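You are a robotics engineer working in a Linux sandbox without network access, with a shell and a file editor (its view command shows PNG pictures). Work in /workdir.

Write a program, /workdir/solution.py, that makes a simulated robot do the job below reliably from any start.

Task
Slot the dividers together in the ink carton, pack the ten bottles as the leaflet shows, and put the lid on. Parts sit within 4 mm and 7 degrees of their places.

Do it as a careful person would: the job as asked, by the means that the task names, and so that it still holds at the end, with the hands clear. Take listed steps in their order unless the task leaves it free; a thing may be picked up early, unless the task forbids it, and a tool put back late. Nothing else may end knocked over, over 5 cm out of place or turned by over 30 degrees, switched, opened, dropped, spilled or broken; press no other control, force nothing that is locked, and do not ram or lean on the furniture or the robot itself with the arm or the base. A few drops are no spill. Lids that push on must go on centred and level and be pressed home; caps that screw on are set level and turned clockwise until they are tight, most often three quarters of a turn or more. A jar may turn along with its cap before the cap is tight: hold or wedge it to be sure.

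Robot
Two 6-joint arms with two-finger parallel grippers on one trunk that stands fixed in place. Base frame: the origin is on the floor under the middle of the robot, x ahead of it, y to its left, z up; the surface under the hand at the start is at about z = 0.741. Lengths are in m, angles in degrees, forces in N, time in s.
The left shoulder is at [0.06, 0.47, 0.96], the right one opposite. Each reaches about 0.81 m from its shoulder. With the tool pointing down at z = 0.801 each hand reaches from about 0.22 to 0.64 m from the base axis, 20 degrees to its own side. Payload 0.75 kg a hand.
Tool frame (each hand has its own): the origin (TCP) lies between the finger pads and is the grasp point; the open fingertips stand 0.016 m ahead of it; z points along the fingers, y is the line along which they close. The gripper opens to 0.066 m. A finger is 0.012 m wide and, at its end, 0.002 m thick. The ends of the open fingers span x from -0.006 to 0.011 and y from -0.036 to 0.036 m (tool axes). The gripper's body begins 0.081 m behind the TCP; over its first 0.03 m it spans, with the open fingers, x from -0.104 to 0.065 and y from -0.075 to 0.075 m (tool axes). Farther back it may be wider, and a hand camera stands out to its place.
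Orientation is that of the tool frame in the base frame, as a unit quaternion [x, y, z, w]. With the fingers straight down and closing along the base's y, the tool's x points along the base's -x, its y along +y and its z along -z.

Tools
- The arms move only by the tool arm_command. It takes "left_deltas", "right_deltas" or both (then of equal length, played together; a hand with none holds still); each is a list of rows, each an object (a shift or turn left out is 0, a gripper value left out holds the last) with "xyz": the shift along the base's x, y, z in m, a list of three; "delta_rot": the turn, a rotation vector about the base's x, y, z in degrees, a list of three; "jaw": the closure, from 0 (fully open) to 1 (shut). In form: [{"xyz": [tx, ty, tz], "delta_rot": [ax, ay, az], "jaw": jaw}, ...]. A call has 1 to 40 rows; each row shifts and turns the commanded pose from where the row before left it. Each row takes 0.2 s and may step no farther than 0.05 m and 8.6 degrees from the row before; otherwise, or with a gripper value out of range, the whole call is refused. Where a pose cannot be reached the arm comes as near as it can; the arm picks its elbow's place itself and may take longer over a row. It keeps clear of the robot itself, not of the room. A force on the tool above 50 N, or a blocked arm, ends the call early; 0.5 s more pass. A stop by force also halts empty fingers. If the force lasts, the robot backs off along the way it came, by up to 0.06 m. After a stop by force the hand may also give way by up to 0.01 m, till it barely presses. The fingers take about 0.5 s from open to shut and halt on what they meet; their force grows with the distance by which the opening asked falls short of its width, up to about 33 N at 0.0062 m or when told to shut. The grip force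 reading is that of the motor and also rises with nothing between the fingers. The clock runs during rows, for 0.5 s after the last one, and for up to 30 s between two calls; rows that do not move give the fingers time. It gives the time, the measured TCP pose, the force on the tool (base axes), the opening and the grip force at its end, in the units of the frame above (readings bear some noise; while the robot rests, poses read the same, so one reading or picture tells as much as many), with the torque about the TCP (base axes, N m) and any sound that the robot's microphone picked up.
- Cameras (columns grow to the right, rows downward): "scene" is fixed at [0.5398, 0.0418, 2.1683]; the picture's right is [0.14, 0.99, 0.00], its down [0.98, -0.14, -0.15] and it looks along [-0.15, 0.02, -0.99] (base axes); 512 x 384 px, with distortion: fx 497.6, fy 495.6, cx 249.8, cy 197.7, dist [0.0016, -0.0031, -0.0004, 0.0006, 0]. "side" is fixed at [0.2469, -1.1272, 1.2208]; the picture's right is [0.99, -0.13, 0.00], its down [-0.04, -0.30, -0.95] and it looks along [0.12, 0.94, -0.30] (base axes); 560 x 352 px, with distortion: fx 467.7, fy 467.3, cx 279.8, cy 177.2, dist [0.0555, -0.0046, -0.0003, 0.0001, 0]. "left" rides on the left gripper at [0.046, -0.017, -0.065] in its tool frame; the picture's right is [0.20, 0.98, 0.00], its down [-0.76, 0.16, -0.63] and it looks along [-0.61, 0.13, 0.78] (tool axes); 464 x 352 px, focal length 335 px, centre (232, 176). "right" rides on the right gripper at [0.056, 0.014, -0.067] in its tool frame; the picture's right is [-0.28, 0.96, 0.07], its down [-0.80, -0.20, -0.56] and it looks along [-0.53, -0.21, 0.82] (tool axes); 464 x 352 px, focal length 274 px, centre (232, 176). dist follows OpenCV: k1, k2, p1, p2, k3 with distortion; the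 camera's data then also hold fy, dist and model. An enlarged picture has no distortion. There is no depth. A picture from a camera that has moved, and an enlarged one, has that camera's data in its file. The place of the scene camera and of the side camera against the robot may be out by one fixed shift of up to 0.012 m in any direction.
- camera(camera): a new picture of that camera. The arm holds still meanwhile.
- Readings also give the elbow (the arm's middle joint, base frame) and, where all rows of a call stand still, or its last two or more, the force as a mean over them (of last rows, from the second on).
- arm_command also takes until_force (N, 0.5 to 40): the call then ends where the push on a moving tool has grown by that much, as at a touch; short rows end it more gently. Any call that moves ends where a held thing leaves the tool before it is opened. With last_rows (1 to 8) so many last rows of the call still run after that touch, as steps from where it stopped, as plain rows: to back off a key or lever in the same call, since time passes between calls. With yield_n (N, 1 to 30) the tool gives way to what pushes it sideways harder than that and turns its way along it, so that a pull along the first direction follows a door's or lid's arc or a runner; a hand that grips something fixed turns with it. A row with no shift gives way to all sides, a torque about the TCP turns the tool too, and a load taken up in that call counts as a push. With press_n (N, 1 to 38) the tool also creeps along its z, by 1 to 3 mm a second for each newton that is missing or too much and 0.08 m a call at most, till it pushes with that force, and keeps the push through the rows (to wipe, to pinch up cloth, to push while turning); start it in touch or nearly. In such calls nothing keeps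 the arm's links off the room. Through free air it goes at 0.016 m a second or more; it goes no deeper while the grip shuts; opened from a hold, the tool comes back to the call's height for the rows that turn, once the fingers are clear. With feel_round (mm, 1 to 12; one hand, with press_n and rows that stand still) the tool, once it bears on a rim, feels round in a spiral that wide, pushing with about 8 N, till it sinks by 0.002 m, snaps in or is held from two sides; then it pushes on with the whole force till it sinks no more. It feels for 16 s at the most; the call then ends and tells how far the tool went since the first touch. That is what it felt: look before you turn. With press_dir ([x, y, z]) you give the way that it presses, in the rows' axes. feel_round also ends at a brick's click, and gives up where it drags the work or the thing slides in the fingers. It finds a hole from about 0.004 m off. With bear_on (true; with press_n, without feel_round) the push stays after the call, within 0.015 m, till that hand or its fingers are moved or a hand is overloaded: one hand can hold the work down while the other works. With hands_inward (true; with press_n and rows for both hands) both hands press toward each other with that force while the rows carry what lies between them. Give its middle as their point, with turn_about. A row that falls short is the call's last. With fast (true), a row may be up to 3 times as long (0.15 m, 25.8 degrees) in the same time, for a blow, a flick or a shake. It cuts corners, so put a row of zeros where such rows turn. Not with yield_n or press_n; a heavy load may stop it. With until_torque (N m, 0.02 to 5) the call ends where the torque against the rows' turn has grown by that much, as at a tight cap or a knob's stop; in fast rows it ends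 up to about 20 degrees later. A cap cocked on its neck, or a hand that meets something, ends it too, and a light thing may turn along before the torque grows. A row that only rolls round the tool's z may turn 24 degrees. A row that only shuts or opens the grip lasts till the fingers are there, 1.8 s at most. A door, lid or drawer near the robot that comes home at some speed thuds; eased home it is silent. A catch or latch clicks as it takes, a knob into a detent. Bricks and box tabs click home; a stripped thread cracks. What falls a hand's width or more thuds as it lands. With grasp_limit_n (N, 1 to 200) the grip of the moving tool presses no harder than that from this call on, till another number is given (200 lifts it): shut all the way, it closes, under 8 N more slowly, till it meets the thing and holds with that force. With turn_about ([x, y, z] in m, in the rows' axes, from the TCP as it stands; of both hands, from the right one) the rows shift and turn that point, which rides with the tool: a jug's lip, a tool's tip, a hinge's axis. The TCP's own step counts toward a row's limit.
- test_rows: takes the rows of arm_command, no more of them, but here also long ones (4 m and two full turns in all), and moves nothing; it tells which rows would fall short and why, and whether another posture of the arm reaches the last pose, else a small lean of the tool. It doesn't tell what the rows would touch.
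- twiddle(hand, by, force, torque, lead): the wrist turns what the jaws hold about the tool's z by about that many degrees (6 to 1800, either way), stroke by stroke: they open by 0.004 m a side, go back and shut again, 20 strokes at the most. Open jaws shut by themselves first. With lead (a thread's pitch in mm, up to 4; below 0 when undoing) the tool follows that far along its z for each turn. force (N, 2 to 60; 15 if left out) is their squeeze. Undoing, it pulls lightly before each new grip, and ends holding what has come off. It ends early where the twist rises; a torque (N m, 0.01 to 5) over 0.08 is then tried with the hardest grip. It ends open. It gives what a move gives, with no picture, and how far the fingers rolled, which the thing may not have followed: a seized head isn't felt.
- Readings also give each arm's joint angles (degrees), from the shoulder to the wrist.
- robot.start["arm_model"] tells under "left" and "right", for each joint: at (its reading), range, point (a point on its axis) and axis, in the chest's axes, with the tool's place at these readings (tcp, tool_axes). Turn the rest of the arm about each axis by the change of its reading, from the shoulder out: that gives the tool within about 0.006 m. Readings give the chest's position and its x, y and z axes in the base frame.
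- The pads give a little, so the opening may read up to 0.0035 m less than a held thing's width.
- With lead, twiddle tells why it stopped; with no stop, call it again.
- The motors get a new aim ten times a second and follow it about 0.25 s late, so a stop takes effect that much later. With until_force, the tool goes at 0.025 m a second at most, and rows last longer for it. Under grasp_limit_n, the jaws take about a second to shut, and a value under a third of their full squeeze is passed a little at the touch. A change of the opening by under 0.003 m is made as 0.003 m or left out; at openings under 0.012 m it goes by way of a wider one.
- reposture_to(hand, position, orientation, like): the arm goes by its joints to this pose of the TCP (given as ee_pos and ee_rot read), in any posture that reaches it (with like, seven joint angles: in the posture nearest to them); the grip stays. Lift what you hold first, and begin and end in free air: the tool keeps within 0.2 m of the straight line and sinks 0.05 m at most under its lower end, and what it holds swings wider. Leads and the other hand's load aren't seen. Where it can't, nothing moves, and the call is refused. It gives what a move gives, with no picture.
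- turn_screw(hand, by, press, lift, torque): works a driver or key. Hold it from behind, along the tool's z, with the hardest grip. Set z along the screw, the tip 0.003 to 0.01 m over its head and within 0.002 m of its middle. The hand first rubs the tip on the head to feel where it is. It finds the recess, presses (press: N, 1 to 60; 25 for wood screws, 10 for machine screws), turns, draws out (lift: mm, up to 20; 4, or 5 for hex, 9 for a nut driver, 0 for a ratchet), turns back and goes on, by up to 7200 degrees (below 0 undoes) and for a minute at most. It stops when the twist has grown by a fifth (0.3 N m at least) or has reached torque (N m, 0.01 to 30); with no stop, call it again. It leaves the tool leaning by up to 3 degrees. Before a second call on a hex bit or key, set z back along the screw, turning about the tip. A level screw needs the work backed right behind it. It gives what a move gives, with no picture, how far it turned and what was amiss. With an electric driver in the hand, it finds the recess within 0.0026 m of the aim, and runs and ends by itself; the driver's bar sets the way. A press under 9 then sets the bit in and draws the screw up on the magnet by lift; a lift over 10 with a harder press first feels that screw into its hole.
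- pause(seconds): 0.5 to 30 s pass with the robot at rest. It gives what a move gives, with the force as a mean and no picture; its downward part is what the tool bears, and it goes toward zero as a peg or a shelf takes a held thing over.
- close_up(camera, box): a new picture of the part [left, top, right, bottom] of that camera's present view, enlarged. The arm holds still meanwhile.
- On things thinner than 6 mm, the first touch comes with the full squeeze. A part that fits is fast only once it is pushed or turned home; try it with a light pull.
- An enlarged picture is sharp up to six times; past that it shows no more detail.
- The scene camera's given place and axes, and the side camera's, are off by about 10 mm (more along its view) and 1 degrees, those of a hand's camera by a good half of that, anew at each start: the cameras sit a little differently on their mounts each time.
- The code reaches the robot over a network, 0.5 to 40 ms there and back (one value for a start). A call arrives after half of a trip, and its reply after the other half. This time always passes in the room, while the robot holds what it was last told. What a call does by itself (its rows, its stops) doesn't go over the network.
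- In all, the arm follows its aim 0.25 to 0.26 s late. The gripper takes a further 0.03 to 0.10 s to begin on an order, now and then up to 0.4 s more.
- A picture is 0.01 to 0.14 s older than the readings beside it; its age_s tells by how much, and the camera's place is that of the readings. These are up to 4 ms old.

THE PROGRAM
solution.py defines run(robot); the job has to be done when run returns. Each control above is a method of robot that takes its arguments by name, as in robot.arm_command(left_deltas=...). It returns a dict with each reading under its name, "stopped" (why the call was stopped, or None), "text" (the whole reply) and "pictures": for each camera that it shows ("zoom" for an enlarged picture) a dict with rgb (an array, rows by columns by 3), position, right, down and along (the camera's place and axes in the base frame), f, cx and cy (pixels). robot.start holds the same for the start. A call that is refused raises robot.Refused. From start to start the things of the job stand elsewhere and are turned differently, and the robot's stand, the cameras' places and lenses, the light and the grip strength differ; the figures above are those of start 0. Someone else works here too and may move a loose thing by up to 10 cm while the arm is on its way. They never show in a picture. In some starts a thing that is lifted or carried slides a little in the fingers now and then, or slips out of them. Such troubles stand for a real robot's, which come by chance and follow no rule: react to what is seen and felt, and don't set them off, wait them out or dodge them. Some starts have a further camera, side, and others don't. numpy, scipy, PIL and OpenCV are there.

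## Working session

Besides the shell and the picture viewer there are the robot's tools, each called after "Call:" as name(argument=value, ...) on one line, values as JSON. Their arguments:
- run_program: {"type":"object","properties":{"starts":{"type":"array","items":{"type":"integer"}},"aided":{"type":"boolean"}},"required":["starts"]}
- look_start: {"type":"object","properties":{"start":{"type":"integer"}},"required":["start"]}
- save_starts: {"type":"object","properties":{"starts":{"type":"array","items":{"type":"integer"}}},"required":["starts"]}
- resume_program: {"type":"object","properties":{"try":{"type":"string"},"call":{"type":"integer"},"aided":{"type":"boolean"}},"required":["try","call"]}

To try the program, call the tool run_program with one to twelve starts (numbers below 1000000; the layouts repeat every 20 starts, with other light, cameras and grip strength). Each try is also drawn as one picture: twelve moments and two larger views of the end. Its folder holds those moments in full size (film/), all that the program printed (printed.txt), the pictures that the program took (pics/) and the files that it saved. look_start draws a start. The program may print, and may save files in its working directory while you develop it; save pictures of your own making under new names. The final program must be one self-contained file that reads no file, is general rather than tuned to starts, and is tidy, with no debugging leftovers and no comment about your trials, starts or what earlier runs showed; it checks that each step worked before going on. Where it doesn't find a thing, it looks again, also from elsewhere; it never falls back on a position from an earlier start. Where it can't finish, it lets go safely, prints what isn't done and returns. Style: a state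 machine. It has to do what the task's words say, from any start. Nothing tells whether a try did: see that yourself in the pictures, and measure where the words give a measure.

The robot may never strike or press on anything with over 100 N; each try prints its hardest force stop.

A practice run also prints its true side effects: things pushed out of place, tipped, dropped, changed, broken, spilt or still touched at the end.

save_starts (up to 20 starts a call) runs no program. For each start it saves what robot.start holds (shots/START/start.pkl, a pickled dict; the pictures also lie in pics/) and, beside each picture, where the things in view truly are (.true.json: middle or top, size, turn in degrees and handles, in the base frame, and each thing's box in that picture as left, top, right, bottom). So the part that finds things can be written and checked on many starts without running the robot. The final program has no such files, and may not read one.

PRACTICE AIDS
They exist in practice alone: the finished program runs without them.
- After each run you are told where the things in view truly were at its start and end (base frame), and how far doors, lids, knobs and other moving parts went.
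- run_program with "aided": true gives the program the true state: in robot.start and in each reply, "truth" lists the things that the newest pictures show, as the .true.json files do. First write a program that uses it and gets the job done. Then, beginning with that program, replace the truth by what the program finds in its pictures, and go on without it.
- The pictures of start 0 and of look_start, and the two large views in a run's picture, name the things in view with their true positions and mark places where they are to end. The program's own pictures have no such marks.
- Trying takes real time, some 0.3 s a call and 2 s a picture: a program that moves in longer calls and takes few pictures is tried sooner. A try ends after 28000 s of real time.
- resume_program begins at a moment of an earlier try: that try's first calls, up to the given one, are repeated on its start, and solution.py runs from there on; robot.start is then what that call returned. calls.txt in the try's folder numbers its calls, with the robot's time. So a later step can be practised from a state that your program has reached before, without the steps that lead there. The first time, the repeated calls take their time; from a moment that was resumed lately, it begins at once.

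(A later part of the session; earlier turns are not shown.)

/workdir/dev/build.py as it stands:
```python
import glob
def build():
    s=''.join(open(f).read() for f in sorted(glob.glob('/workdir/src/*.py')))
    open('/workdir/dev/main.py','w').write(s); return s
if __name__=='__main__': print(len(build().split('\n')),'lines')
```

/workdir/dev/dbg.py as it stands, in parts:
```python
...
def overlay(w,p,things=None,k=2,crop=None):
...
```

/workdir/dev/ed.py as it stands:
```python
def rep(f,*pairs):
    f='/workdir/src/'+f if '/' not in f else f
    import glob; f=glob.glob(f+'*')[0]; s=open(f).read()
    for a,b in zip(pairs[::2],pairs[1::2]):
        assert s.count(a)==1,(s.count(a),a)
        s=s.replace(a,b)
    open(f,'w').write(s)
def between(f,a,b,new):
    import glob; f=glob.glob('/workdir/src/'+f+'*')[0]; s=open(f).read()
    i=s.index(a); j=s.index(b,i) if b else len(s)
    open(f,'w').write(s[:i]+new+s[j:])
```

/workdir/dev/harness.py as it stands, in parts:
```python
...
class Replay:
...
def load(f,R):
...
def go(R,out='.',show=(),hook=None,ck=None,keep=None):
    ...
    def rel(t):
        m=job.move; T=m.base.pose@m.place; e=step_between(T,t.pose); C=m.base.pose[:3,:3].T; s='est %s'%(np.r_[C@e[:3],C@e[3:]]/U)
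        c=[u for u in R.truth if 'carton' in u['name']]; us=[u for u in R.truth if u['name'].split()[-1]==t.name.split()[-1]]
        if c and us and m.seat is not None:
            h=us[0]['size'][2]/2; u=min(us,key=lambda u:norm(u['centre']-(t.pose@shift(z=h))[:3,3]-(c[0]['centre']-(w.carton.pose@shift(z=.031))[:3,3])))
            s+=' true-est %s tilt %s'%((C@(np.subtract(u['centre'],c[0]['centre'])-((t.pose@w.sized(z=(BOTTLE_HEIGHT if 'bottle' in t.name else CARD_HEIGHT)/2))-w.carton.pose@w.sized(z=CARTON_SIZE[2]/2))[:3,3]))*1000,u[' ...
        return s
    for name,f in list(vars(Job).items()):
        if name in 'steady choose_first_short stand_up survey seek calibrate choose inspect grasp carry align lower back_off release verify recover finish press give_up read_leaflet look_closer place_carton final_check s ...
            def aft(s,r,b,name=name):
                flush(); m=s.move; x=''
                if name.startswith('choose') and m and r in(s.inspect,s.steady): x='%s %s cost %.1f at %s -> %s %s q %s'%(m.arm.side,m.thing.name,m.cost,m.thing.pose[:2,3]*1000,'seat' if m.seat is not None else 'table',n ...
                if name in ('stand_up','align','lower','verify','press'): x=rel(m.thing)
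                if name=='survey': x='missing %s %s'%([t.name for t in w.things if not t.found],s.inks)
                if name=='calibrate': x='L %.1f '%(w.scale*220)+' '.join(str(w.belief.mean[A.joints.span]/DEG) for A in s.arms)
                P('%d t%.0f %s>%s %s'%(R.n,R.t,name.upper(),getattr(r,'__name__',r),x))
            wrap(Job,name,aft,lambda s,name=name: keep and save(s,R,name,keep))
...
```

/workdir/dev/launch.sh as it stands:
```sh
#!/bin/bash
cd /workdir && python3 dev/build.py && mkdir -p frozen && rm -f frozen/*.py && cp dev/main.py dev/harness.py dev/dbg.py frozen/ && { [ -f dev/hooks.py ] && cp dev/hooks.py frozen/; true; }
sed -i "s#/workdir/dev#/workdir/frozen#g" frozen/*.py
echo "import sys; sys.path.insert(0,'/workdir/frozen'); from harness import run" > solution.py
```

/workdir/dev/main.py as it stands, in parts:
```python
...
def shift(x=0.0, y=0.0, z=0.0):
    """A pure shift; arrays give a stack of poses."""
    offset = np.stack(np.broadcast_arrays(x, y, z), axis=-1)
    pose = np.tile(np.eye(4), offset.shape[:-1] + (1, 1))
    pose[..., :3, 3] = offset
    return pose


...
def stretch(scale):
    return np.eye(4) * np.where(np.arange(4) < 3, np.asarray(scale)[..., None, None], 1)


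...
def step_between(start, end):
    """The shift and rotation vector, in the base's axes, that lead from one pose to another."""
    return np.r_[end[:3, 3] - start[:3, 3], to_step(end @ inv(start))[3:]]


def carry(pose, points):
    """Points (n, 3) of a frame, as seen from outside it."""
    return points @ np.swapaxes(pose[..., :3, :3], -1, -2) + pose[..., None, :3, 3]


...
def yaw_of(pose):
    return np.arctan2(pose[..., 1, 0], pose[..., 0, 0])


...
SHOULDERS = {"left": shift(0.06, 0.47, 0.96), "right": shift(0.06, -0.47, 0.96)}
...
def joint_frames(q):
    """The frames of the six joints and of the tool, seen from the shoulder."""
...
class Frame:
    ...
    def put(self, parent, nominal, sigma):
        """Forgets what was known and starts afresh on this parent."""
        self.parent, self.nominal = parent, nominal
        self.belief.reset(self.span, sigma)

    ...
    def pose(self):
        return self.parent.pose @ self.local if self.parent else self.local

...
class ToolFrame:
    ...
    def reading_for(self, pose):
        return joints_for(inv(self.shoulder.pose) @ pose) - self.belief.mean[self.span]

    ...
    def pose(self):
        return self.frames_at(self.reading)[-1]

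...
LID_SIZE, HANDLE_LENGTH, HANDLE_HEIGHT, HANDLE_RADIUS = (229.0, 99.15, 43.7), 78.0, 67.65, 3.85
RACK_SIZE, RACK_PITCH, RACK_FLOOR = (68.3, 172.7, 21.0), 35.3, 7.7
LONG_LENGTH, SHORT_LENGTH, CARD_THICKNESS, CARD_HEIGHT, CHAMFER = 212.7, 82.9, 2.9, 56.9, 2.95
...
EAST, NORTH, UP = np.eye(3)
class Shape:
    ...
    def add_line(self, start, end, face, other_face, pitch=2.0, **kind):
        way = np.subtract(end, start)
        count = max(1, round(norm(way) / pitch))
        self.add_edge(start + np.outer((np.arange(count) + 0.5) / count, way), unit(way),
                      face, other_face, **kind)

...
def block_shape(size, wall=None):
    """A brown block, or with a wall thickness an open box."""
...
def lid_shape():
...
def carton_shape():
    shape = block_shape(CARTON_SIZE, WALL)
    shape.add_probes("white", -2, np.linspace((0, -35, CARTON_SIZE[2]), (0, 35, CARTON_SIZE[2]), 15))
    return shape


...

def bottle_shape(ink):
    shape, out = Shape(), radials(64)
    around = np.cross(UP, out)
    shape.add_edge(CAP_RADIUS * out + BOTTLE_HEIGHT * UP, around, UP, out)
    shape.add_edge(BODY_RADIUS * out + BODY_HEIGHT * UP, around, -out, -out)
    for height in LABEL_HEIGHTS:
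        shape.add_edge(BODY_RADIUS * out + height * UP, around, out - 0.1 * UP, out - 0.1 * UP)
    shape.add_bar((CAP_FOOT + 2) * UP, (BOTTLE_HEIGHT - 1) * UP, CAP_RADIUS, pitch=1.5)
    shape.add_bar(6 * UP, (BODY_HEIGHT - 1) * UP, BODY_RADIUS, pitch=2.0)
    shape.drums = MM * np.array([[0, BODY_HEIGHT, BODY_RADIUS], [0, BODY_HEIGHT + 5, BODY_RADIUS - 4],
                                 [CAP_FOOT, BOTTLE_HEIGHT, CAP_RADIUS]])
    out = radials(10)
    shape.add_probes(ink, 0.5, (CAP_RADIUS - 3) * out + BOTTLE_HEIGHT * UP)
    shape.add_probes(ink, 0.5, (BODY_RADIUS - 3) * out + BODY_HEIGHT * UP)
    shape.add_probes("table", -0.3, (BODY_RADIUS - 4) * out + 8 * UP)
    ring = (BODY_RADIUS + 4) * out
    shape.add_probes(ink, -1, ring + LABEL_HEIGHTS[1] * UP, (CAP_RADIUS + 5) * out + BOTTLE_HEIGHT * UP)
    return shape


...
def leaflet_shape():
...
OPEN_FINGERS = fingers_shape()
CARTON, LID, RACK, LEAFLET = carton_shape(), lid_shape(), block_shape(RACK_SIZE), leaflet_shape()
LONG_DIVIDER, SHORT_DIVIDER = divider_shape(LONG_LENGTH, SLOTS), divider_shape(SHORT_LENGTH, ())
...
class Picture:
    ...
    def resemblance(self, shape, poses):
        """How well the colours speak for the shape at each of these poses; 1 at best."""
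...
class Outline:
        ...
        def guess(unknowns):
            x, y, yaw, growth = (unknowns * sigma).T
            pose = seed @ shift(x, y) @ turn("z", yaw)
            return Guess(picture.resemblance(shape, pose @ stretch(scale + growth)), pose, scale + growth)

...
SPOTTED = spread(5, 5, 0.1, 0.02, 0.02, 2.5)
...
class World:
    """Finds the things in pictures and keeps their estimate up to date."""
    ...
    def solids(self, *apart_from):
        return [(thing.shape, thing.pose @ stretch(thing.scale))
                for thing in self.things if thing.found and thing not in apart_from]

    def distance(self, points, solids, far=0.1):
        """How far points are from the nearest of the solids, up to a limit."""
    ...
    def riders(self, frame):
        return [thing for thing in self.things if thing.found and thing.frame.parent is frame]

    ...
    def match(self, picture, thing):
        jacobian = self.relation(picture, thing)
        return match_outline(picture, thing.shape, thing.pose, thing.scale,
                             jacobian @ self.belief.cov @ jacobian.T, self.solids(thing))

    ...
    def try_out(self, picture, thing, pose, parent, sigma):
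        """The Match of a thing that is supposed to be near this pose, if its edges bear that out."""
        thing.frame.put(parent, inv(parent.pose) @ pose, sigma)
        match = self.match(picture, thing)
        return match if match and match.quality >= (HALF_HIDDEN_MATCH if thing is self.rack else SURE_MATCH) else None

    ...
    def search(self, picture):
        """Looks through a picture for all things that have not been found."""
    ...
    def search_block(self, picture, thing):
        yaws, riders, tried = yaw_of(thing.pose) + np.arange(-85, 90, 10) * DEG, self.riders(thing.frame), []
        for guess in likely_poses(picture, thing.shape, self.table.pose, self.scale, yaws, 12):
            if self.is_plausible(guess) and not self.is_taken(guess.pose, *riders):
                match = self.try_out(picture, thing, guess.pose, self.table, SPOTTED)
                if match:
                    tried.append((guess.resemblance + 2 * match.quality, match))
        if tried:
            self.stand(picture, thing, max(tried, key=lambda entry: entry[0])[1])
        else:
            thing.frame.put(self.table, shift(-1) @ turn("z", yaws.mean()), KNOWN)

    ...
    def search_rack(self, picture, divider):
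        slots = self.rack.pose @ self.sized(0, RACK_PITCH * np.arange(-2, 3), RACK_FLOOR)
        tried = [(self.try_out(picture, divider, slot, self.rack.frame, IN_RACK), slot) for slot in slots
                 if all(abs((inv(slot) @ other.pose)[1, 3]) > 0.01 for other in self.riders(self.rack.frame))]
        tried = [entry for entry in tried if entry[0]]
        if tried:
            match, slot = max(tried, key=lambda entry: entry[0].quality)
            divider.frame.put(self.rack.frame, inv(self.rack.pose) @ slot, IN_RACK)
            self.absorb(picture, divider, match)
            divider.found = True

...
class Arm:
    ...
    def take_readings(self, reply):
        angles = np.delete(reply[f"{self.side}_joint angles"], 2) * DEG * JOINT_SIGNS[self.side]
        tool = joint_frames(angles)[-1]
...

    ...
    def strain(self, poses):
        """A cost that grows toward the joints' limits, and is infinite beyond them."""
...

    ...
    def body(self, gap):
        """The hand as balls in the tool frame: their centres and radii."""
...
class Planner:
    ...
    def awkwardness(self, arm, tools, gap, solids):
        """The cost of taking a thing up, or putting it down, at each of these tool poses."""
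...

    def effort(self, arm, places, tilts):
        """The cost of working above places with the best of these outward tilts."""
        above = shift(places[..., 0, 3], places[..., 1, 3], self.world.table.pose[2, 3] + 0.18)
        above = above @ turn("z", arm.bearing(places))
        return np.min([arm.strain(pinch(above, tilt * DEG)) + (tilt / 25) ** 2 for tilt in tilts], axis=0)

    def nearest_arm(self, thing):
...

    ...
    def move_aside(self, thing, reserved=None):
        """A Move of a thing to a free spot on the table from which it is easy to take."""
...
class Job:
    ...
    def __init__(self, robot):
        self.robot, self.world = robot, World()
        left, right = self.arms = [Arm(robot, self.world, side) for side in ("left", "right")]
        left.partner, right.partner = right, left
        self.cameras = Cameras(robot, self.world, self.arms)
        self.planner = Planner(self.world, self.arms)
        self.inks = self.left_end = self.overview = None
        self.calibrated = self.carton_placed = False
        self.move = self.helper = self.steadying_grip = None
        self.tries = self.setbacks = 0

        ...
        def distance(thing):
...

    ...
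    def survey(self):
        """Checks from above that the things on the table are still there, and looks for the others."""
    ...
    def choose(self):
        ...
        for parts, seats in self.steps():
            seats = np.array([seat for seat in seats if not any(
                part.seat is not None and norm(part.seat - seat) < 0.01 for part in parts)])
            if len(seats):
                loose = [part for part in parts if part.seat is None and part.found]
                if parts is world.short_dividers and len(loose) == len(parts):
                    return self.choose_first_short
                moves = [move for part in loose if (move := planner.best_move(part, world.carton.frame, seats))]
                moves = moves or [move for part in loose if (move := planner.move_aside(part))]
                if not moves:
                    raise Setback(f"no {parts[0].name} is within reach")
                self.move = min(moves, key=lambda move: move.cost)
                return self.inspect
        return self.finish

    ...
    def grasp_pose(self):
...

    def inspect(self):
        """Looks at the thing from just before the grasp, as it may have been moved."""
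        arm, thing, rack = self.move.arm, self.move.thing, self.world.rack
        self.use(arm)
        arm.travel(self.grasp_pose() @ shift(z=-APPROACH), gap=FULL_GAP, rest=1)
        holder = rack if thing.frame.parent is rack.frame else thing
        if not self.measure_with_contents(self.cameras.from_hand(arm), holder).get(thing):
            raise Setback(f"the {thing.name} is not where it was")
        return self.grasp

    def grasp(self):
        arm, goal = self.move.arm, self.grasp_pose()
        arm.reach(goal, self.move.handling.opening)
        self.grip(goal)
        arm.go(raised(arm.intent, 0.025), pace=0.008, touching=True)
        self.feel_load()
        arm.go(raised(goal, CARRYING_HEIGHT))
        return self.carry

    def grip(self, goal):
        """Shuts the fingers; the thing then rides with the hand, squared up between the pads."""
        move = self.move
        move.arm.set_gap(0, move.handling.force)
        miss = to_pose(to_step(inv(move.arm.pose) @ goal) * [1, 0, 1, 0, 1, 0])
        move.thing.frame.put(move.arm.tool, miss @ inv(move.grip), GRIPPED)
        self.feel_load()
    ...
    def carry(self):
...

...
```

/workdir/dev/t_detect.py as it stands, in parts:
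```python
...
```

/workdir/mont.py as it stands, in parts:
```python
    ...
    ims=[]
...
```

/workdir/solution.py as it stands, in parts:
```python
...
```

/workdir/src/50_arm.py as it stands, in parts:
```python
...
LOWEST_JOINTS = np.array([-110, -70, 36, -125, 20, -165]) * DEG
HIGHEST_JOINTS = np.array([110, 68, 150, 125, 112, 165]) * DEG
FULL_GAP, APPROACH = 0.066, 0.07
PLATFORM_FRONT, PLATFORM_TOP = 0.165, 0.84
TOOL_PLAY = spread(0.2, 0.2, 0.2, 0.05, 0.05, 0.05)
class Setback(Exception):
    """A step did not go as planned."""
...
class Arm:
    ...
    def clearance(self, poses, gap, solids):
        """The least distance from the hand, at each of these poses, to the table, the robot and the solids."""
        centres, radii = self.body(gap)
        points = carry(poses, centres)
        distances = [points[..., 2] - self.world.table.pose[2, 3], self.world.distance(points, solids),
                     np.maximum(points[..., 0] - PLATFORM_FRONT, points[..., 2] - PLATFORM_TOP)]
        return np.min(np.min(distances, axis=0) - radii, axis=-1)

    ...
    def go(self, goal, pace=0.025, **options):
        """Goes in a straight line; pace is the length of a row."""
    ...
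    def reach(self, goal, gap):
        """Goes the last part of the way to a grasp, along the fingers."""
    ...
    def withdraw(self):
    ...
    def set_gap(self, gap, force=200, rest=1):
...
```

```bash
cd /workdir/dev && export OMP_NUM_THREADS=1 && cat > t_keep.py <<'E'
from harness import *
import collections
out,cam=pickle.load(open('/workdir/runs/022_start113/tr.pkl','rb'))
job=Job(Replay('/workdir/runs/020_start113')); arm=job.arms[0]
C=collections.Counter(); D=[]
for P,t in out:
    m=re.search(r'\(row (\d+): ([^;]*);',t)
    C[(m[2],m[1]=='1') if m else 'ok']+=1
    k=int(m[1]) if m else 41
    if k>1: D.append((shift(-0.005*(k-1.5))@P, bool(m and 'body' in m[2])))
print(C)
c,r=arm.body(0.02)
rows=[]
for P,hit in D:
    pts=carry(P,c); d=np.maximum(pts[:,0]-PLATFORM_FRONT,pts[:,2]-PLATFORM_TOP)-r
    if hit: rows.append(np.r_[d.min()*1000,c[d.argmin()]*1000,P[:3,3]*1000,P[:3,2]*100,P[:3,0]*100,arm.joints.reading_for(P)[[0,1,2,4]]/DEG,np.isfinite(arm.strain(P))])
rows=np.array(rows); rows=rows[rows[:,-1]>0]; rows=rows[np.argsort(-rows[:,0])]
np.set_printoptions(precision=0)
print(len(rows),np.percentile(rows[:,0],[0,10,25,50,75,90,100])); print(rows[:14,:-1]); print(rows[-6:,:-1])
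pickle.dump(D,open('/tmp/keep.pkl','wb'))
E
python3 t_keep.py
```

```text
Counter({("the arm would meet the robot's body", False): 228, 'ok': 97, ('joint 6 at its end (1 is at the shoulder)', False): 2, ("the arm would meet the robot's body", True): 2, ('joint 6 at its end (1 is at the shoulder)', True): 1})
123 [-26.  -9.   0.   4.   9.  11.  40.]
[[ 40.  -2.  10.  17. 158. 548. 896. -12. -48. -87. -21. -84.  50.  55. -14. 145.  78.]
 [ 34.  -2.  10.  17. 178. 501. 891. -30.  11. -95. -89.  32.  32.   3. -23. 150.  71.]
 [ 32.   8.  10.  17. 168. 409. 890. -16.  60. -78.  21. -76. -62. -52.  -7. 144.  80.]
 [ 28.  -2.  10.  17. 178. 513. 885. -31. -11. -95. -89. -32.  32.  20. -19. 148.  70.]
 [ 24. -22.  34. -38. 222. 451. 817.  -3.  59. -81.   4. -81. -59. -39.   7. 149.  55.]
 [ 24.  -2.  10.  17. 148. 566. 879. -49. -22. -84. -77. -35.  54.  37.  -6. 143.  76.]
 [ 13.   8. -12.  17. 192. 566. 801. -34.   4. -94. -93.  10.  34.  24.   4. 148.  46.]
 [ 13.   8.  12.  17. 198.   6. 832. -44. -27. -86. -73. -46.  52. -61.  35.  90.  59.]
 [ 12.   8.  12.  17. 198. 404. 791. -49. -29. -82. -70. -43.  57.  -2.  14. 146.  53.]
 [ 12.   8. -12.  17. 198. 313. 810. -46.  35. -82. -65.  50.  58. -45.  20. 127.  69.]
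 [ 12.   8. -12.  17. 198. 372. 803. -47.  35. -81. -65.  48.  58. -36.  17. 135.  64.]
 [ 12.   8.  12.  17. 198. 144. 813. -56. -31. -77. -67. -37.  64. -47.  25. 117.  59.]
 [ 11.   8. -12.  17. 192. 122. 809. -39.  10. -91. -89.  22.  41. -60.  30. 102.  66.]
 [ 11.  -2. -12.  17. 192. 224. 830. -54. -31. -78.  67.  39. -63. -37.  15. 131.  59.]]
[[ -23. -100.    0. -110.  268.  562.  772.   40.  -45.  -80.   53.  -60.   60.   55.   19.  148.   42.]
 [ -23. -100.    0. -110.  312.  152.  800.   53.   -5.  -84.   84.   -8.   54.  -65.   22.  123.   32.]
 [ -24.   57.  -14.  -76.  222.   25.  784.   34.    4.  -94.  -93.  -11.  -34.  -78.   38.   92.   52.]
 [ -25. -100.    0. -110.  213.  185.  815.   22.   56.  -80.   29.   75.   60.  -75.   30.  106.   76.]
 [ -25. -100.    0. -110.  228.  253.  773.   17.   30.  -94.   46.   82.   34.  -64.   20.  130.   44.]
 [ -26. -100.    0. -110.  228.   69.  786.   43.   -7.  -90.   89.  -14.   43.  -78.   29.  110.   39.]]
```

```bash
cd /workdir/dev && export OMP_NUM_THREADS=1 && cat >> t_keep.py <<'E'
print('fit')
Ps=np.array([P for P,h in D if h and arm.joints.reading_for(P)[2]<140*DEG])
res=[]
for gap in (0.02,0.04,0.066):
  for use in ('all','nocam','fingers'):
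    c,r=arm.body(gap); k={'all':len(r),'nocam':len(r)-1,'fingers':(r==0).sum()}[use]; pts=carry(Ps,c[:k])
    for fr in np.arange(.15,.2,.0025):
      for top in np.arange(.79,.87,.005):
        d=(np.maximum(pts[...,0]-fr,pts[...,2]-top)-r[:k]).min(1); res.append((np.abs(d).mean()*1000,gap,use,fr,top,d.max()*1000,d.min()*1000))
for x in sorted(res)[:4]: print(x)
for g in (0.02,0.066): print(sorted(x for x in res if x[1]==g)[0])
import pickle
f=open('/workdir/runs/020_start113/replies.pkl','rb'); s=pickle.load(f); n=0
while n<347: name,kw,r=pickle.load(f); n+=1
arm.take_readings(r); P=SHOULDERS['left']@joint_frames(arm.joints.reading)[-1]
for gap in (0.016,0.066):
  c,r=arm.body(gap); pts=carry(P,c); print(gap,((np.maximum(pts[...,0]-sorted(res)[0][3],pts[...,2]-sorted(res)[0][4])-r).min()*1000))
E
python3 t_keep.py | sed -n '/fit/,$p'
```

```text
fit
(np.float64(2.5046103507125257), 0.02, 'all', np.float64(0.17500000000000002), np.float64(0.8250000000000001), np.float64(5.467680443457815), np.float64(-18.91162003388606))
(np.float64(2.5120296373242414), 0.02, 'nocam', np.float64(0.17500000000000002), np.float64(0.8250000000000001), np.float64(17.37505363922888), np.float64(-17.716318151145774))
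(np.float64(2.5629867419428676), 0.02, 'all', np.float64(0.17750000000000002), np.float64(0.8200000000000001), np.float64(10.46768044345782), np.float64(-15.73343566327787))
(np.float64(2.620908649122889), 0.04, 'all', np.float64(0.17), np.float64(0.8200000000000001), np.float64(10.46768044345782), np.float64(-13.911620033886056))
(np.float64(2.5046103507125257), 0.02, 'all', np.float64(0.17500000000000002), np.float64(0.8250000000000001), np.float64(5.467680443457815), np.float64(-18.91162003388606))
(np.float64(4.314473751552494), 0.066, 'all', np.float64(0.165), np.float64(0.8200000000000001), np.float64(10.46768044345782), np.float64(-9.032591303191982))
0.016 5.003908312821742
0.066 -11.35734146179998
```

```bash
cd /workdir && python3 - <<'E'
import json,glob
for s in range(20):
    T={}
    for f in glob.glob(f'shots/{s}/pics/*.true.json'):
        j=json.load(open(f)); j=j if isinstance(j,list) else j.get('things',j)
        for u in j: T[tuple(u.get('centre') or u.get('middle') or u.get('top'))]=u
    d=sorted((c[0],c[1],u['name'][:1],u['yaw']) for c,u in T.items() if 'divider' in u['name'])
    b=sorted((c[0],c[1]) for c,u in T.items() if 'bottle' in u['name'])
    print(s,d[:1],d[-1:],len(d),'minshoulder %.3f'%min([((x-.06)**2+(y-.47)**2)**.5 for x,y,*_ in d]+[9]),b[0],b[-1],'%.3f'%min(((x-.06)**2+(y+.47)**2)**.5 for x,y in b))
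E
```

```text
0 [(0.223, 0.381, 's', 99.0)] [(0.363, 0.404, 'l', 99.0)] 5 minshoulder 0.186 (0.252, -0.251) (0.543, 0.066) 0.240
1 [(0.359, 0.369, 's', 83.0)] [(0.495, 0.354, 'l', -97.0)] 5 minshoulder 0.316 (0.336, 0.191) (0.636, -0.056) 0.427
2 [(0.238, 0.34, 's', 112.0)] [(0.37, 0.396, 'l', 113.0)] 5 minshoulder 0.220 (0.221, 0.032) (0.494, -0.051) 0.218
3 [(0.241, 0.236, 's', 83.0)] [(0.379, 0.218, 'l', 83.0)] 5 minshoulder 0.296 (0.249, -0.311) (0.528, -0.253) 0.247
4 [(0.237, 0.447, 's', -99.0)] [(0.372, 0.425, 'l', -98.0)] 5 minshoulder 0.178 (0.285, 0.203) (0.589, -0.183) 0.358
5 [(0.331, 0.517, 's', -116.0)] [(0.458, 0.456, 'l', 64.0)] 5 minshoulder 0.275 (0.345, 0.164) (0.667, -0.182) 0.388
6 [(0.338, 0.315, 's', 100.0)] [(0.47, 0.339, 'l', 100.0)] 5 minshoulder 0.318 (0.302, -0.357) (0.643, -0.043) 0.267
7 [(0.253, 0.353, 's', -85.0)] [(0.392, 0.364, 'l', 95.0)] 5 minshoulder 0.226 (0.321, -0.075) (0.601, -0.27) 0.322
8 [(0.316, 0.289, 's', -120.0)] [(0.44, 0.219, 'l', 60.0)] 5 minshoulder 0.314 (0.302, -0.118) (0.553, -0.271) 0.358
9 [(0.333, 0.316, 's', 79.0)] [(0.467, 0.289, 'l', 78.0)] 5 minshoulder 0.313 (0.257, -0.14) (0.551, 0.083) 0.287
10 [(0.268, 0.431, 's', 95.0)] [(0.406, 0.444, 'l', 95.0)] 5 minshoulder 0.212 (0.339, 0.046) (0.576, -0.01) 0.403
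11 [(0.215, 0.408, 's', 91.0)] [(0.349, 0.41, 'l', 91.0)] 5 minshoulder 0.167 (0.29, -0.018) (0.565, -0.346) 0.294
12 [(0.247, 0.359, 's', 65.0)] [(0.371, 0.301, 'l', 65.0)] 5 minshoulder 0.217 (0.255, -0.207) (0.567, -0.214) 0.301
13 [(0.197, 0.332, 's', 78.0)] [(0.337, 0.302, 'l', 78.0)] 5 minshoulder 0.194 (0.264, -0.008) (0.54, -0.043) 0.305
14 [(0.288, 0.285, 's', 123.0)] [(0.403, 0.359, 'l', 123.0)] 5 minshoulder 0.294 (0.29, -0.03) (0.587, -0.121) 0.252
15 [(0.385, 0.165, 's', 116.0)] [(0.507, 0.223, 'l', 115.0)] 5 minshoulder 0.446 (0.326, -0.151) (0.612, -0.421) 0.334
16 [(0.293, 0.509, 's', 69.0)] [(0.419, 0.459, 'l', 69.0)] 5 minshoulder 0.236 (0.284, -0.112) (0.612, -0.122) 0.306
17 [(0.298, 0.477, 's', 67.0)] [(0.422, 0.425, 'l', 67.0)] 5 minshoulder 0.238 (0.277, -0.356) (0.583, -0.254) 0.245
18 [(0.322, 0.391, 's', 122.0)] [(0.441, 0.466, 'l', 121.0)] 5 minshoulder 0.274 (0.302, 0.232) (0.583, -0.044) 0.391
19 [(0.377, 0.394, 's', 77.0)] [(0.512, 0.364, 'l', 77.0)] 5 minshoulder 0.326 (0.361, -0.382) (0.641, -0.075) 0.314
```

```bash
cd /workdir/dev && export OMP_NUM_THREADS=1 && cat >> t_keep.py <<'E'
print('elbow')
c,r=arm.body(0.02); rows=[]
for P,hit in D:
    q=arm.joints.reading_for(P)/DEG; pts=carry(P,c); d=(np.maximum(pts[:,0]-.175,pts[:,2]-.825)-r).min()
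    rr=norm(pts[:,:2]-[.06,.47],axis=1)-r
    if q[2]>140 and d>.007: rows.append(np.r_[hit,d*1000,rr.min()*1000,pts[rr.argmin(),2]*1000,c[rr.argmin()]*1000,P[:3,3]*1000,q])
rows=np.array(rows); print(rows[np.argsort(-rows[:,2])].astype(int))
E
python3 t_keep.py | sed -n '/elbow/,$p'
```

```text
elbow
[[   0   38  186 ...   40   39  -91]
 [   0   22  170 ...  -47   51  125]
 [   0    7  164 ...   45   54 -136]
 ...
 [   1   13   21 ...   -1   52  165]
 [   0   51   16 ...   -3   59   11]
 [   1   56    9 ...   -6   64   25]]
```

```bash
cd /workdir/dev && export OMP_NUM_THREADS=1 && sed -i 's/^rows=np.array(rows); print(rows\[np.argsort(-rows\[:,2\])\].astype(int))/rows=np.array(rows); rows=rows[np.argsort(-rows[:,2])].astype(int); print(rows[rows[:,0]==1][:22]); print("ok",np.sort(rows[rows[:,0]==0][:,12]))/' t_keep.py && python3 t_keep.py | sed -n '/elbow/,$p'
```

```text
elbow
[[   1   12  111  865  -12  -64  -93  222  573  780   14    5  154   38   28   45]
 [   1   14  111  845    8   12   17  132  359  854  -40    2  142  -11   72  -10]
 [   1    7  110  882  -12   64  -93  212  563  789   17    3  152   22   34 -141]
 [   1   12  110  948   57  -14  -76  132  361  853  -42   -3  145   -9   67  -11]
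 [   1    7  109  864   12   64  -93  227  582  783   13    2  162   81   20 -140]
 [   1   26  108  880  -12   64  -93  237  399  789  -15    0  155  -15   23  -93]
 [   1   17  107  880   12   64  -93  237  524  787   31    2  153  -27   30  -49]
 [   1   10  106  874   12  -64  -93  232  542  782   26    1  155   -8   21   78]
 [   1   28  106  889  -12   64  -93  247  492  800   18   -2  154  -23   29  -68]
 [   1   15  105  898  -12   64  -93  222  451  816  -39    6  149   32   55 -158]
 [   1   21  105  880   12   64  -93  232  417  786   -4    2  153  -22   30  -46]
 [   1   55  105  889    8   13   13  157  548  896   55  -14  144  -10   77  -16]
 [   1   21  103  882  -12  -64  -93  232  455  790   12    3  153  -26   35  143]
 [   1   10  102  870   12  -64  -93  222  502  777    6    2  157    8   23   39]
 [   1   15  101  902  -12  -64  -93  217  574  817   14   -6  155   31   34   63]
 [   1   21  100  889  -12  -64  -93  242  482  807  -19   -1  155   37   36   46]
 [   1   20   99  893   12  -64  -93  227  483  804  -21    2  152   31   44   30]
 [   1   16   99  904  -12  -64  -93  227  514  811   15   -8  156   -1   32  122]
 [   1   26   99  895  -12  -64  -93  242  501  806   -2   -5  156   22   29   80]
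 [   1   38   98  974   57  -14  -76  147  566  879   37   -6  142    7   75    9]
 [   1   13   96  902   12   64  -93  222  388  813  -38   -9  157   21   29  -91]
 [   1   18   96  886  -12   64  -93  237  473  794    6   -3  157  -10   24 -100]]
ok [141 141 141 142 143 143 144 144 144 146 147 147 148 148 149 150 150 151 152 152 152 152 153 155 156 157 158 158 159 161 161 164 165 169]
```

```bash
cd /workdir/dev && export OMP_NUM_THREADS=1 && cat surveys.py && cat > t_rack.py <<'E'
from harness import *
R=Replay('/workdir/runs/020_start113'); job=Job(R); w=job.world
to=World.try_out
def t2(s,p,t,pose,*a):
    m=to(s,p,t,pose,*a)
    if t is w.rack or t in w.dividers:
        q=m or s.match(p,t); print(t.name,pose[:2,3]*1000,round(yaw_of(pose)/DEG),'res %.2f'%(p.resemblance(t.shape,pose@stretch(s.scale)) if t.shape.probes else 0),q and ('q %.2f n %d'%(q.quality,q.count),q.pose[:2,3]*1000,round(yaw_of(q.pose)/DEG)))
    return m
World.try_out=t2
lose=World.lose; World.lose=lambda s,t:None
job.survey(); p=job.overview
cv2.imwrite('/workdir/v/a.png',overlay(w,p,[w.rack]+[d for d in w.dividers if d.found],k=4,crop=120))
E
python3 t_rack.py | head -40
```

```text
import sys,pickle,glob,time,os; sys.path[:0]=['/workdir/dev','/workdir']
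import build; build.build()
from dbg import *
from mont import mont
np.set_printoptions(precision=2,suppress=True,linewidth=170)
def surveys():
    for d in sorted(glob.glob('/workdir/runs/010_*')):
        s=pickle.load(open(d+'/survey.pkl','rb')); yield d.split('start')[1],stitch(s['full'],s['tiles']),camera_pose(s['full']),s['truth']
    for d in ('126','47'):
        s=pickle.load(open(f'/workdir/runs/012_start{d}/cal.pkl','rb')); yield d,s['big'],camera_pose(s['whole']),s['truth']
rack [277.5 325.5] 78 res 0.87 ('q 0.53 n 319', array([299.0, 317.6]), 77)
rack [338.1 347.4] -12 res 0.45 ('q 0.40 n 319', array([336.8, 360.2]), -13)
long divider [371.3 300.6] 77 res 0.00 ('q 0.28 n 623', array([386.8, 338.9]), 77)
long divider [336.5 308.4] 77 res 0.00 ('q 0.21 n 816', array([320.3, 269.8]), 77)
long divider [301.6 316.1] 77 res 0.00 ('q 0.14 n 765', array([303.4, 325.0]), 77)
long divider [266.8 323.9] 77 res 0.00 ('q 0.15 n 758', array([266.8, 327.2]), 77)
long divider [232.0 331.7] 77 res 0.00 ('q 0.19 n 753', array([228.8, 330.2]), 77)
short divider [371.3 300.6] 77 res 0.00 ('q 0.21 n 178', array([383.1, 327.4]), 78)
short divider [336.5 308.4] 77 res 0.00 ('q 0.28 n 228', array([335.7, 304.0]), 78)
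short divider [301.6 316.1] 77 res 0.00 ('q 0.23 n 242', array([295.3, 289.1]), 77)
short divider [266.8 323.9] 77 res 0.00 ('q 0.17 n 207', array([269.4, 330.1]), 77)
short divider [232.0 331.7] 77 res 0.00 ('q 0.21 n 232', array([233.6, 336.1]), 78)
short divider [371.3 300.6] 77 res 0.00 ('q 0.22 n 171', array([384.3, 330.0]), 78)
short divider [336.5 308.4] 77 res 0.00 ('q 0.28 n 228', array([335.7, 304.2]), 78)
short divider [301.6 316.1] 77 res 0.00 ('q 0.23 n 242', array([295.3, 289.1]), 77)
short divider [266.8 323.9] 77 res 0.00 ('q 0.16 n 207', array([269.4, 330.2]), 77)
short divider [232.0 331.7] 77 res 0.00 ('q 0.25 n 238', array([227.4, 318.7]), 77)
short divider [371.3 300.6] 77 res 0.00 ('q 0.22 n 178', array([383.1, 327.5]), 78)
short divider [336.5 308.4] 77 res 0.00 ('q 0.29 n 228', array([335.7, 304.0]), 78)
short divider [301.6 316.1] 77 res 0.00 ('q 0.23 n 242', array([295.3, 289.1]), 77)
short divider [266.8 323.9] 77 res 0.00 ('q 0.16 n 207', array([269.4, 330.1]), 77)
short divider [232.0 331.7] 77 res 0.00 ('q 0.25 n 238', array([227.4, 318.7]), 77)
short divider [371.3 300.6] 77 res 0.00 ('q 0.21 n 178', array([383.2, 327.5]), 78)
short divider [336.5 308.4] 77 res 0.00 ('q 0.29 n 228', array([335.7, 304.0]), 78)
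short divider [301.6 316.1] 77 res 0.00 ('q 0.23 n 242', array([295.3, 289.1]), 77)
short divider [266.8 323.9] 77 res 0.00 ('q 0.16 n 207', array([269.3, 330.1]), 77)
short divider [232.0 331.7] 77 res 0.00 ('q 0.25 n 238', array([227.4, 318.6]), 77)
```

View /workdir/v/a.png

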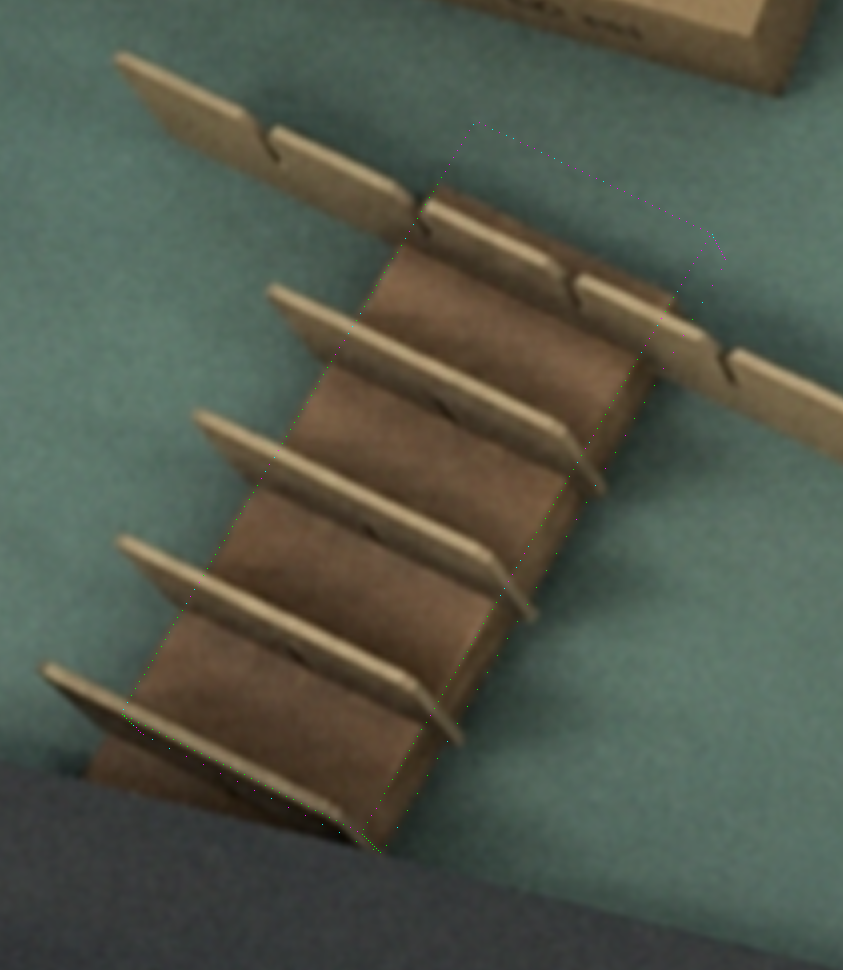

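```bash
cd /workdir/dev && export OMP_NUM_THREADS=1 && grep -c elbow_room ../src/50_arm.py && python3 - <<'E'
from ed import *
rep('20','''def bottle_shape(ink):''','''def full_rack_shape():
    """The rack with the upper edge of a card over each slot."""
    shape = block_shape(RACK_SIZE)
    for slot, side in itertools.product(RACK_SLOTS, (-1, 1)):
        middle = (slot + side * CARD_THICKNESS / 2) * NORTH + (RACK_FLOOR + CARD_HEIGHT) * UP
        shape.add_line(middle - 30 * EAST, middle + 30 * EAST, UP, side * NORTH, lit=True)
    return shape


def bottle_shape(ink):''',
'RACK_SIZE, RACK_PITCH, RACK_FLOOR = (68.3, 172.7, 21.0), 35.3, 7.7','RACK_SIZE, RACK_FLOOR, RACK_SLOTS = (68.3, 172.7, 21.0), 7.7, 35.3 * np.arange(-2, 3)',
'CARTON, LID, RACK, LEAFLET = carton_shape(), lid_shape(), block_shape(RACK_SIZE), leaflet_shape()',
'CARTON, LID, LEAFLET = carton_shape(), lid_shape(), leaflet_shape()\nRACK, FULL_RACK = block_shape(RACK_SIZE), full_rack_shape()')
rep('40','RACK_PITCH * np.arange(-2, 3)','RACK_SLOTS',
'''                match = self.try_out(picture, thing, guess.pose, self.table, SPOTTED)
                if match:
                    tried.append((guess.resemblance + 2 * match.quality, match))
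''','''                for thing.shape in (FULL_RACK, RACK) if thing is self.rack else (thing.shape,):
                    match = self.try_out(picture, thing, guess.pose, self.table, SPOTTED)
                    if match:
                        tried.append((guess.resemblance + 2 * match.quality, match))
''')
rep('50','PLATFORM_FRONT, PLATFORM_TOP = 0.165, 0.84','PLATFORM_FRONT, PLATFORM_TOP, COLUMN_RADIUS = 0.179, 0.83, 0.112',
'HIGHEST_JOINTS = np.array([110, 68, 150,','HIGHEST_JOINTS = np.array([110, 68, 160,',
'''        distances = [points[..., 2] - self.world.table.pose[2, 3], self.world.distance(points, solids),
                     np.maximum(points[..., 0] - PLATFORM_FRONT, points[..., 2] - PLATFORM_TOP)]
''','''        aims = self.joints.reading_for(poses) + self.sag + self.slack * (np.arange(6) == 1)
        x, y, z = np.moveaxis(carry(SHOULDERS[self.side] @ joint_frames(aims)[-1], centres), -1, 0)
        distances = [points[..., 2] - self.world.table.pose[2, 3], self.world.distance(points, solids),
                     np.maximum(x - PLATFORM_FRONT, z - PLATFORM_TOP),
                     np.hypot(x - SHOULDERS[self.side][0, 3], y - SHOULDERS[self.side][1, 3]) - COLUMN_RADIUS]
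''','''to the table, the robot and the solids."""
''','''to the table, the solids and the robot.

        The robot guards its own body by the commanded pose, not by the true one.
        """
''')
rep('60','''    def effort(self''','''    def rack_pull(self):
        """The shift that takes the rack far enough from the robot's body for a hand to get at all dividers."""
        rack = self.world.rack
        arm, away = self.nearest_arm(rack), rack.pose[:3, 1] * np.sign(rack.pose[0, 1])
        handling = self.handling(self.world.short_dividers[0], True)
        places = [divider.pose @ handling.symmetries for divider in self.world.riders(rack.frame)]
        for length in (0, 0.02, 0.033):
            tools = [shift(*(length - 0.008) * away) @ place @ handling.grips[:, None] for place in places]
            if all(self.awkwardness(arm, choices, handling.opening, []).min() < 4 for choices in tools):
                break
        return length * away

    def effort(self''')
rep('70','''        self.calibrated = self.carton_placed = False
''','''        self.calibrated = self.carton_placed = self.rack_placed = False
''','''                moves = moves or [move for part in loose if (move := planner.move_aside(part))]
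''','''                if not moves and parts[0] not in world.dividers:
                    moves = [move for part in loose if (move := planner.move_aside(part))]
''','''            raise Setback(f"the {thing.name} is not where it was")
        return self.grasp
''','''            raise Setback(f"the {thing.name} is not where it was")
        return self.pull_rack if holder is rack and not self.rack_placed else self.grasp

    def pull_rack(self):
        """A rack that stands right by the robot's body is drawn out a little, by the divider in it."""
        move, rack, pull = self.move, self.world.rack, self.planner.rack_pull()
        self.rack_placed = True
        if not pull.any():
            return self.grasp
        move.arm.reach(self.grasp_pose(), move.handling.opening)
        move.arm.set_gap(0.006)
        start = move.arm.pose
        move.arm.go(shift(*pull) @ move.arm.intent, pace=0.006)
        rack.frame.put(self.world.table, shift(*step_between(start, move.arm.pose)[:2]) @ rack.frame.local, SPOTTED)
        move.arm.set_gap(move.handling.opening)
        move.arm.withdraw()
        return self.choose
''')
rep('/workdir/dev/harness',"'steady choose_first_short","'pull_rack steady choose_first_short")
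E
python3 build.py; python3 t_rack.py | head -8; python3 t_detect.py 2>&1 | cut -c1-200
```

```text
2
1867 lines
rack [277.5 325.5] 78 res 0.87 ('q 0.70 n 619', array([280.8, 322.1]), 77)
rack [277.5 325.5] 78 res 0.87 ('q 0.53 n 319', array([299.0, 317.7]), 77)
rack [338.1 347.4] -12 res 0.45 ('q 0.26 n 619', array([336.8, 359.6]), -13)
rack [338.1 347.4] -12 res 0.45 ('q 0.39 n 319', array([336.8, 360.2]), -13)
long divider [352.7 304.8] 77 res 0.00 ('q 0.74 n 766', array([351.9, 303.6]), 77)
long divider [317.8 312.6] 77 res 0.00 ('q 0.27 n 766', array([315.9, 306.0]), 77)
long divider [283.0 320.4] 77 res 0.00 ('q 0.27 n 765', array([282.0, 315.5]), 77)
long divider [248.2 328.2] 77 res 0.00 ('q 0.27 n 755', array([248.2, 323.4]), 77)
100 5.3s [] err 1.3 ['red', 'black', 'blue'] minq ((0.7, 0.95), 'rack') minr (0.66, 'carton') false (0.78, 0.95, 'FULL_RACK')
101 5.0s [] err 0.6 ['red', 'black', 'blue'] minq ((0.67, 0.85), 'rack') minr (0.8, 'black bottle') false (0.78, 0.85, 'FULL_RACK')
102 4.7s [] err 3.2 ['red', 'black', 'blue'] minq ((0.61, 0.99), 'rack') minr (0.84, 'lid') false (0.73, 0.99, 'FULL_RACK')
103 5.0s ['bottle'] err 3.8 ['blue', 'black', 'red'] minq ((0.63, 0.98), 'rack') minr (0.72, 'black bottle') false (0.74, 0.98, 'FULL_RACK')
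105 6.3s [] err 2.8 ['blue', 'black', 'red'] minq ((0.43, 0.99), 'rack') minr (0.8, 'black bottle') false (0.68, 0.99, 'FULL_RACK')
108 5.1s [] err 3.3 ['blue', 'black', 'red'] minq ((0.65, 1.0), 'rack') minr (0.76, 'black bottle') false (0.79, 1.0, 'FULL_RACK')
109 4.6s [] err 1.9 ['red', 'black', 'blue'] minq ((0.69, 1.0), 'rack') minr (0.95, 'black bottle') false (0.79, 1.0, 'FULL_RACK')
111 5.0s [] err 0.8 ['blue', 'black', 'red'] minq ((0.68, 0.99), 'rack') minr (0.82, 'lid') false (0.79, 0.99, 'FULL_RACK')
114 4.4s [] err 2.4 ['red', 'black', 'blue'] minq ((0.79, 0.0), 'short divider') minr (0.82, 'black bottle') false (0.87, 0.99, 'FULL_RACK')
116 5.7s [] err 1.2 ['red', 'black', 'blue'] minq ((0.66, 0.94), 'rack') minr (0.78, 'black bottle') false (0.78, 0.94, 'FULL_RACK')
117 5.2s [] err 12.8 ['red', 'black', 'blue'] minq ((0.66, 0.97), 'rack') minr (0.76, 'black bottle') false (0.79, 0.97, 'FULL_RACK')
119 4.7s [] err 1.8 ['blue', 'black', 'red'] minq ((0.59, 0.84), 'rack') minr (0.72, 'black bottle') false (0.72, 0.84, 'FULL_RACK')
126 4.4s [] err 1.6 ['blue', 'black', 'red'] minq ((0.68, 0.0), 'long divider') minr (0.69, 'blue bottle') false (0.74, 0.67, 'FULL_RACK')
47 5.4s [] err 5.2 ['red', 'black', 'blue'] minq ((0.69, 0.83), 'rack') minr (0.7, 'blue bottle') false (0.79, 0.83, 'FULL_RACK')
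```

```bash
cd /workdir && dev/launch.sh && cat solution.py
```

```text
1867 lines
import sys; sys.path.insert(0,'/workdir/frozen'); from harness import run
```

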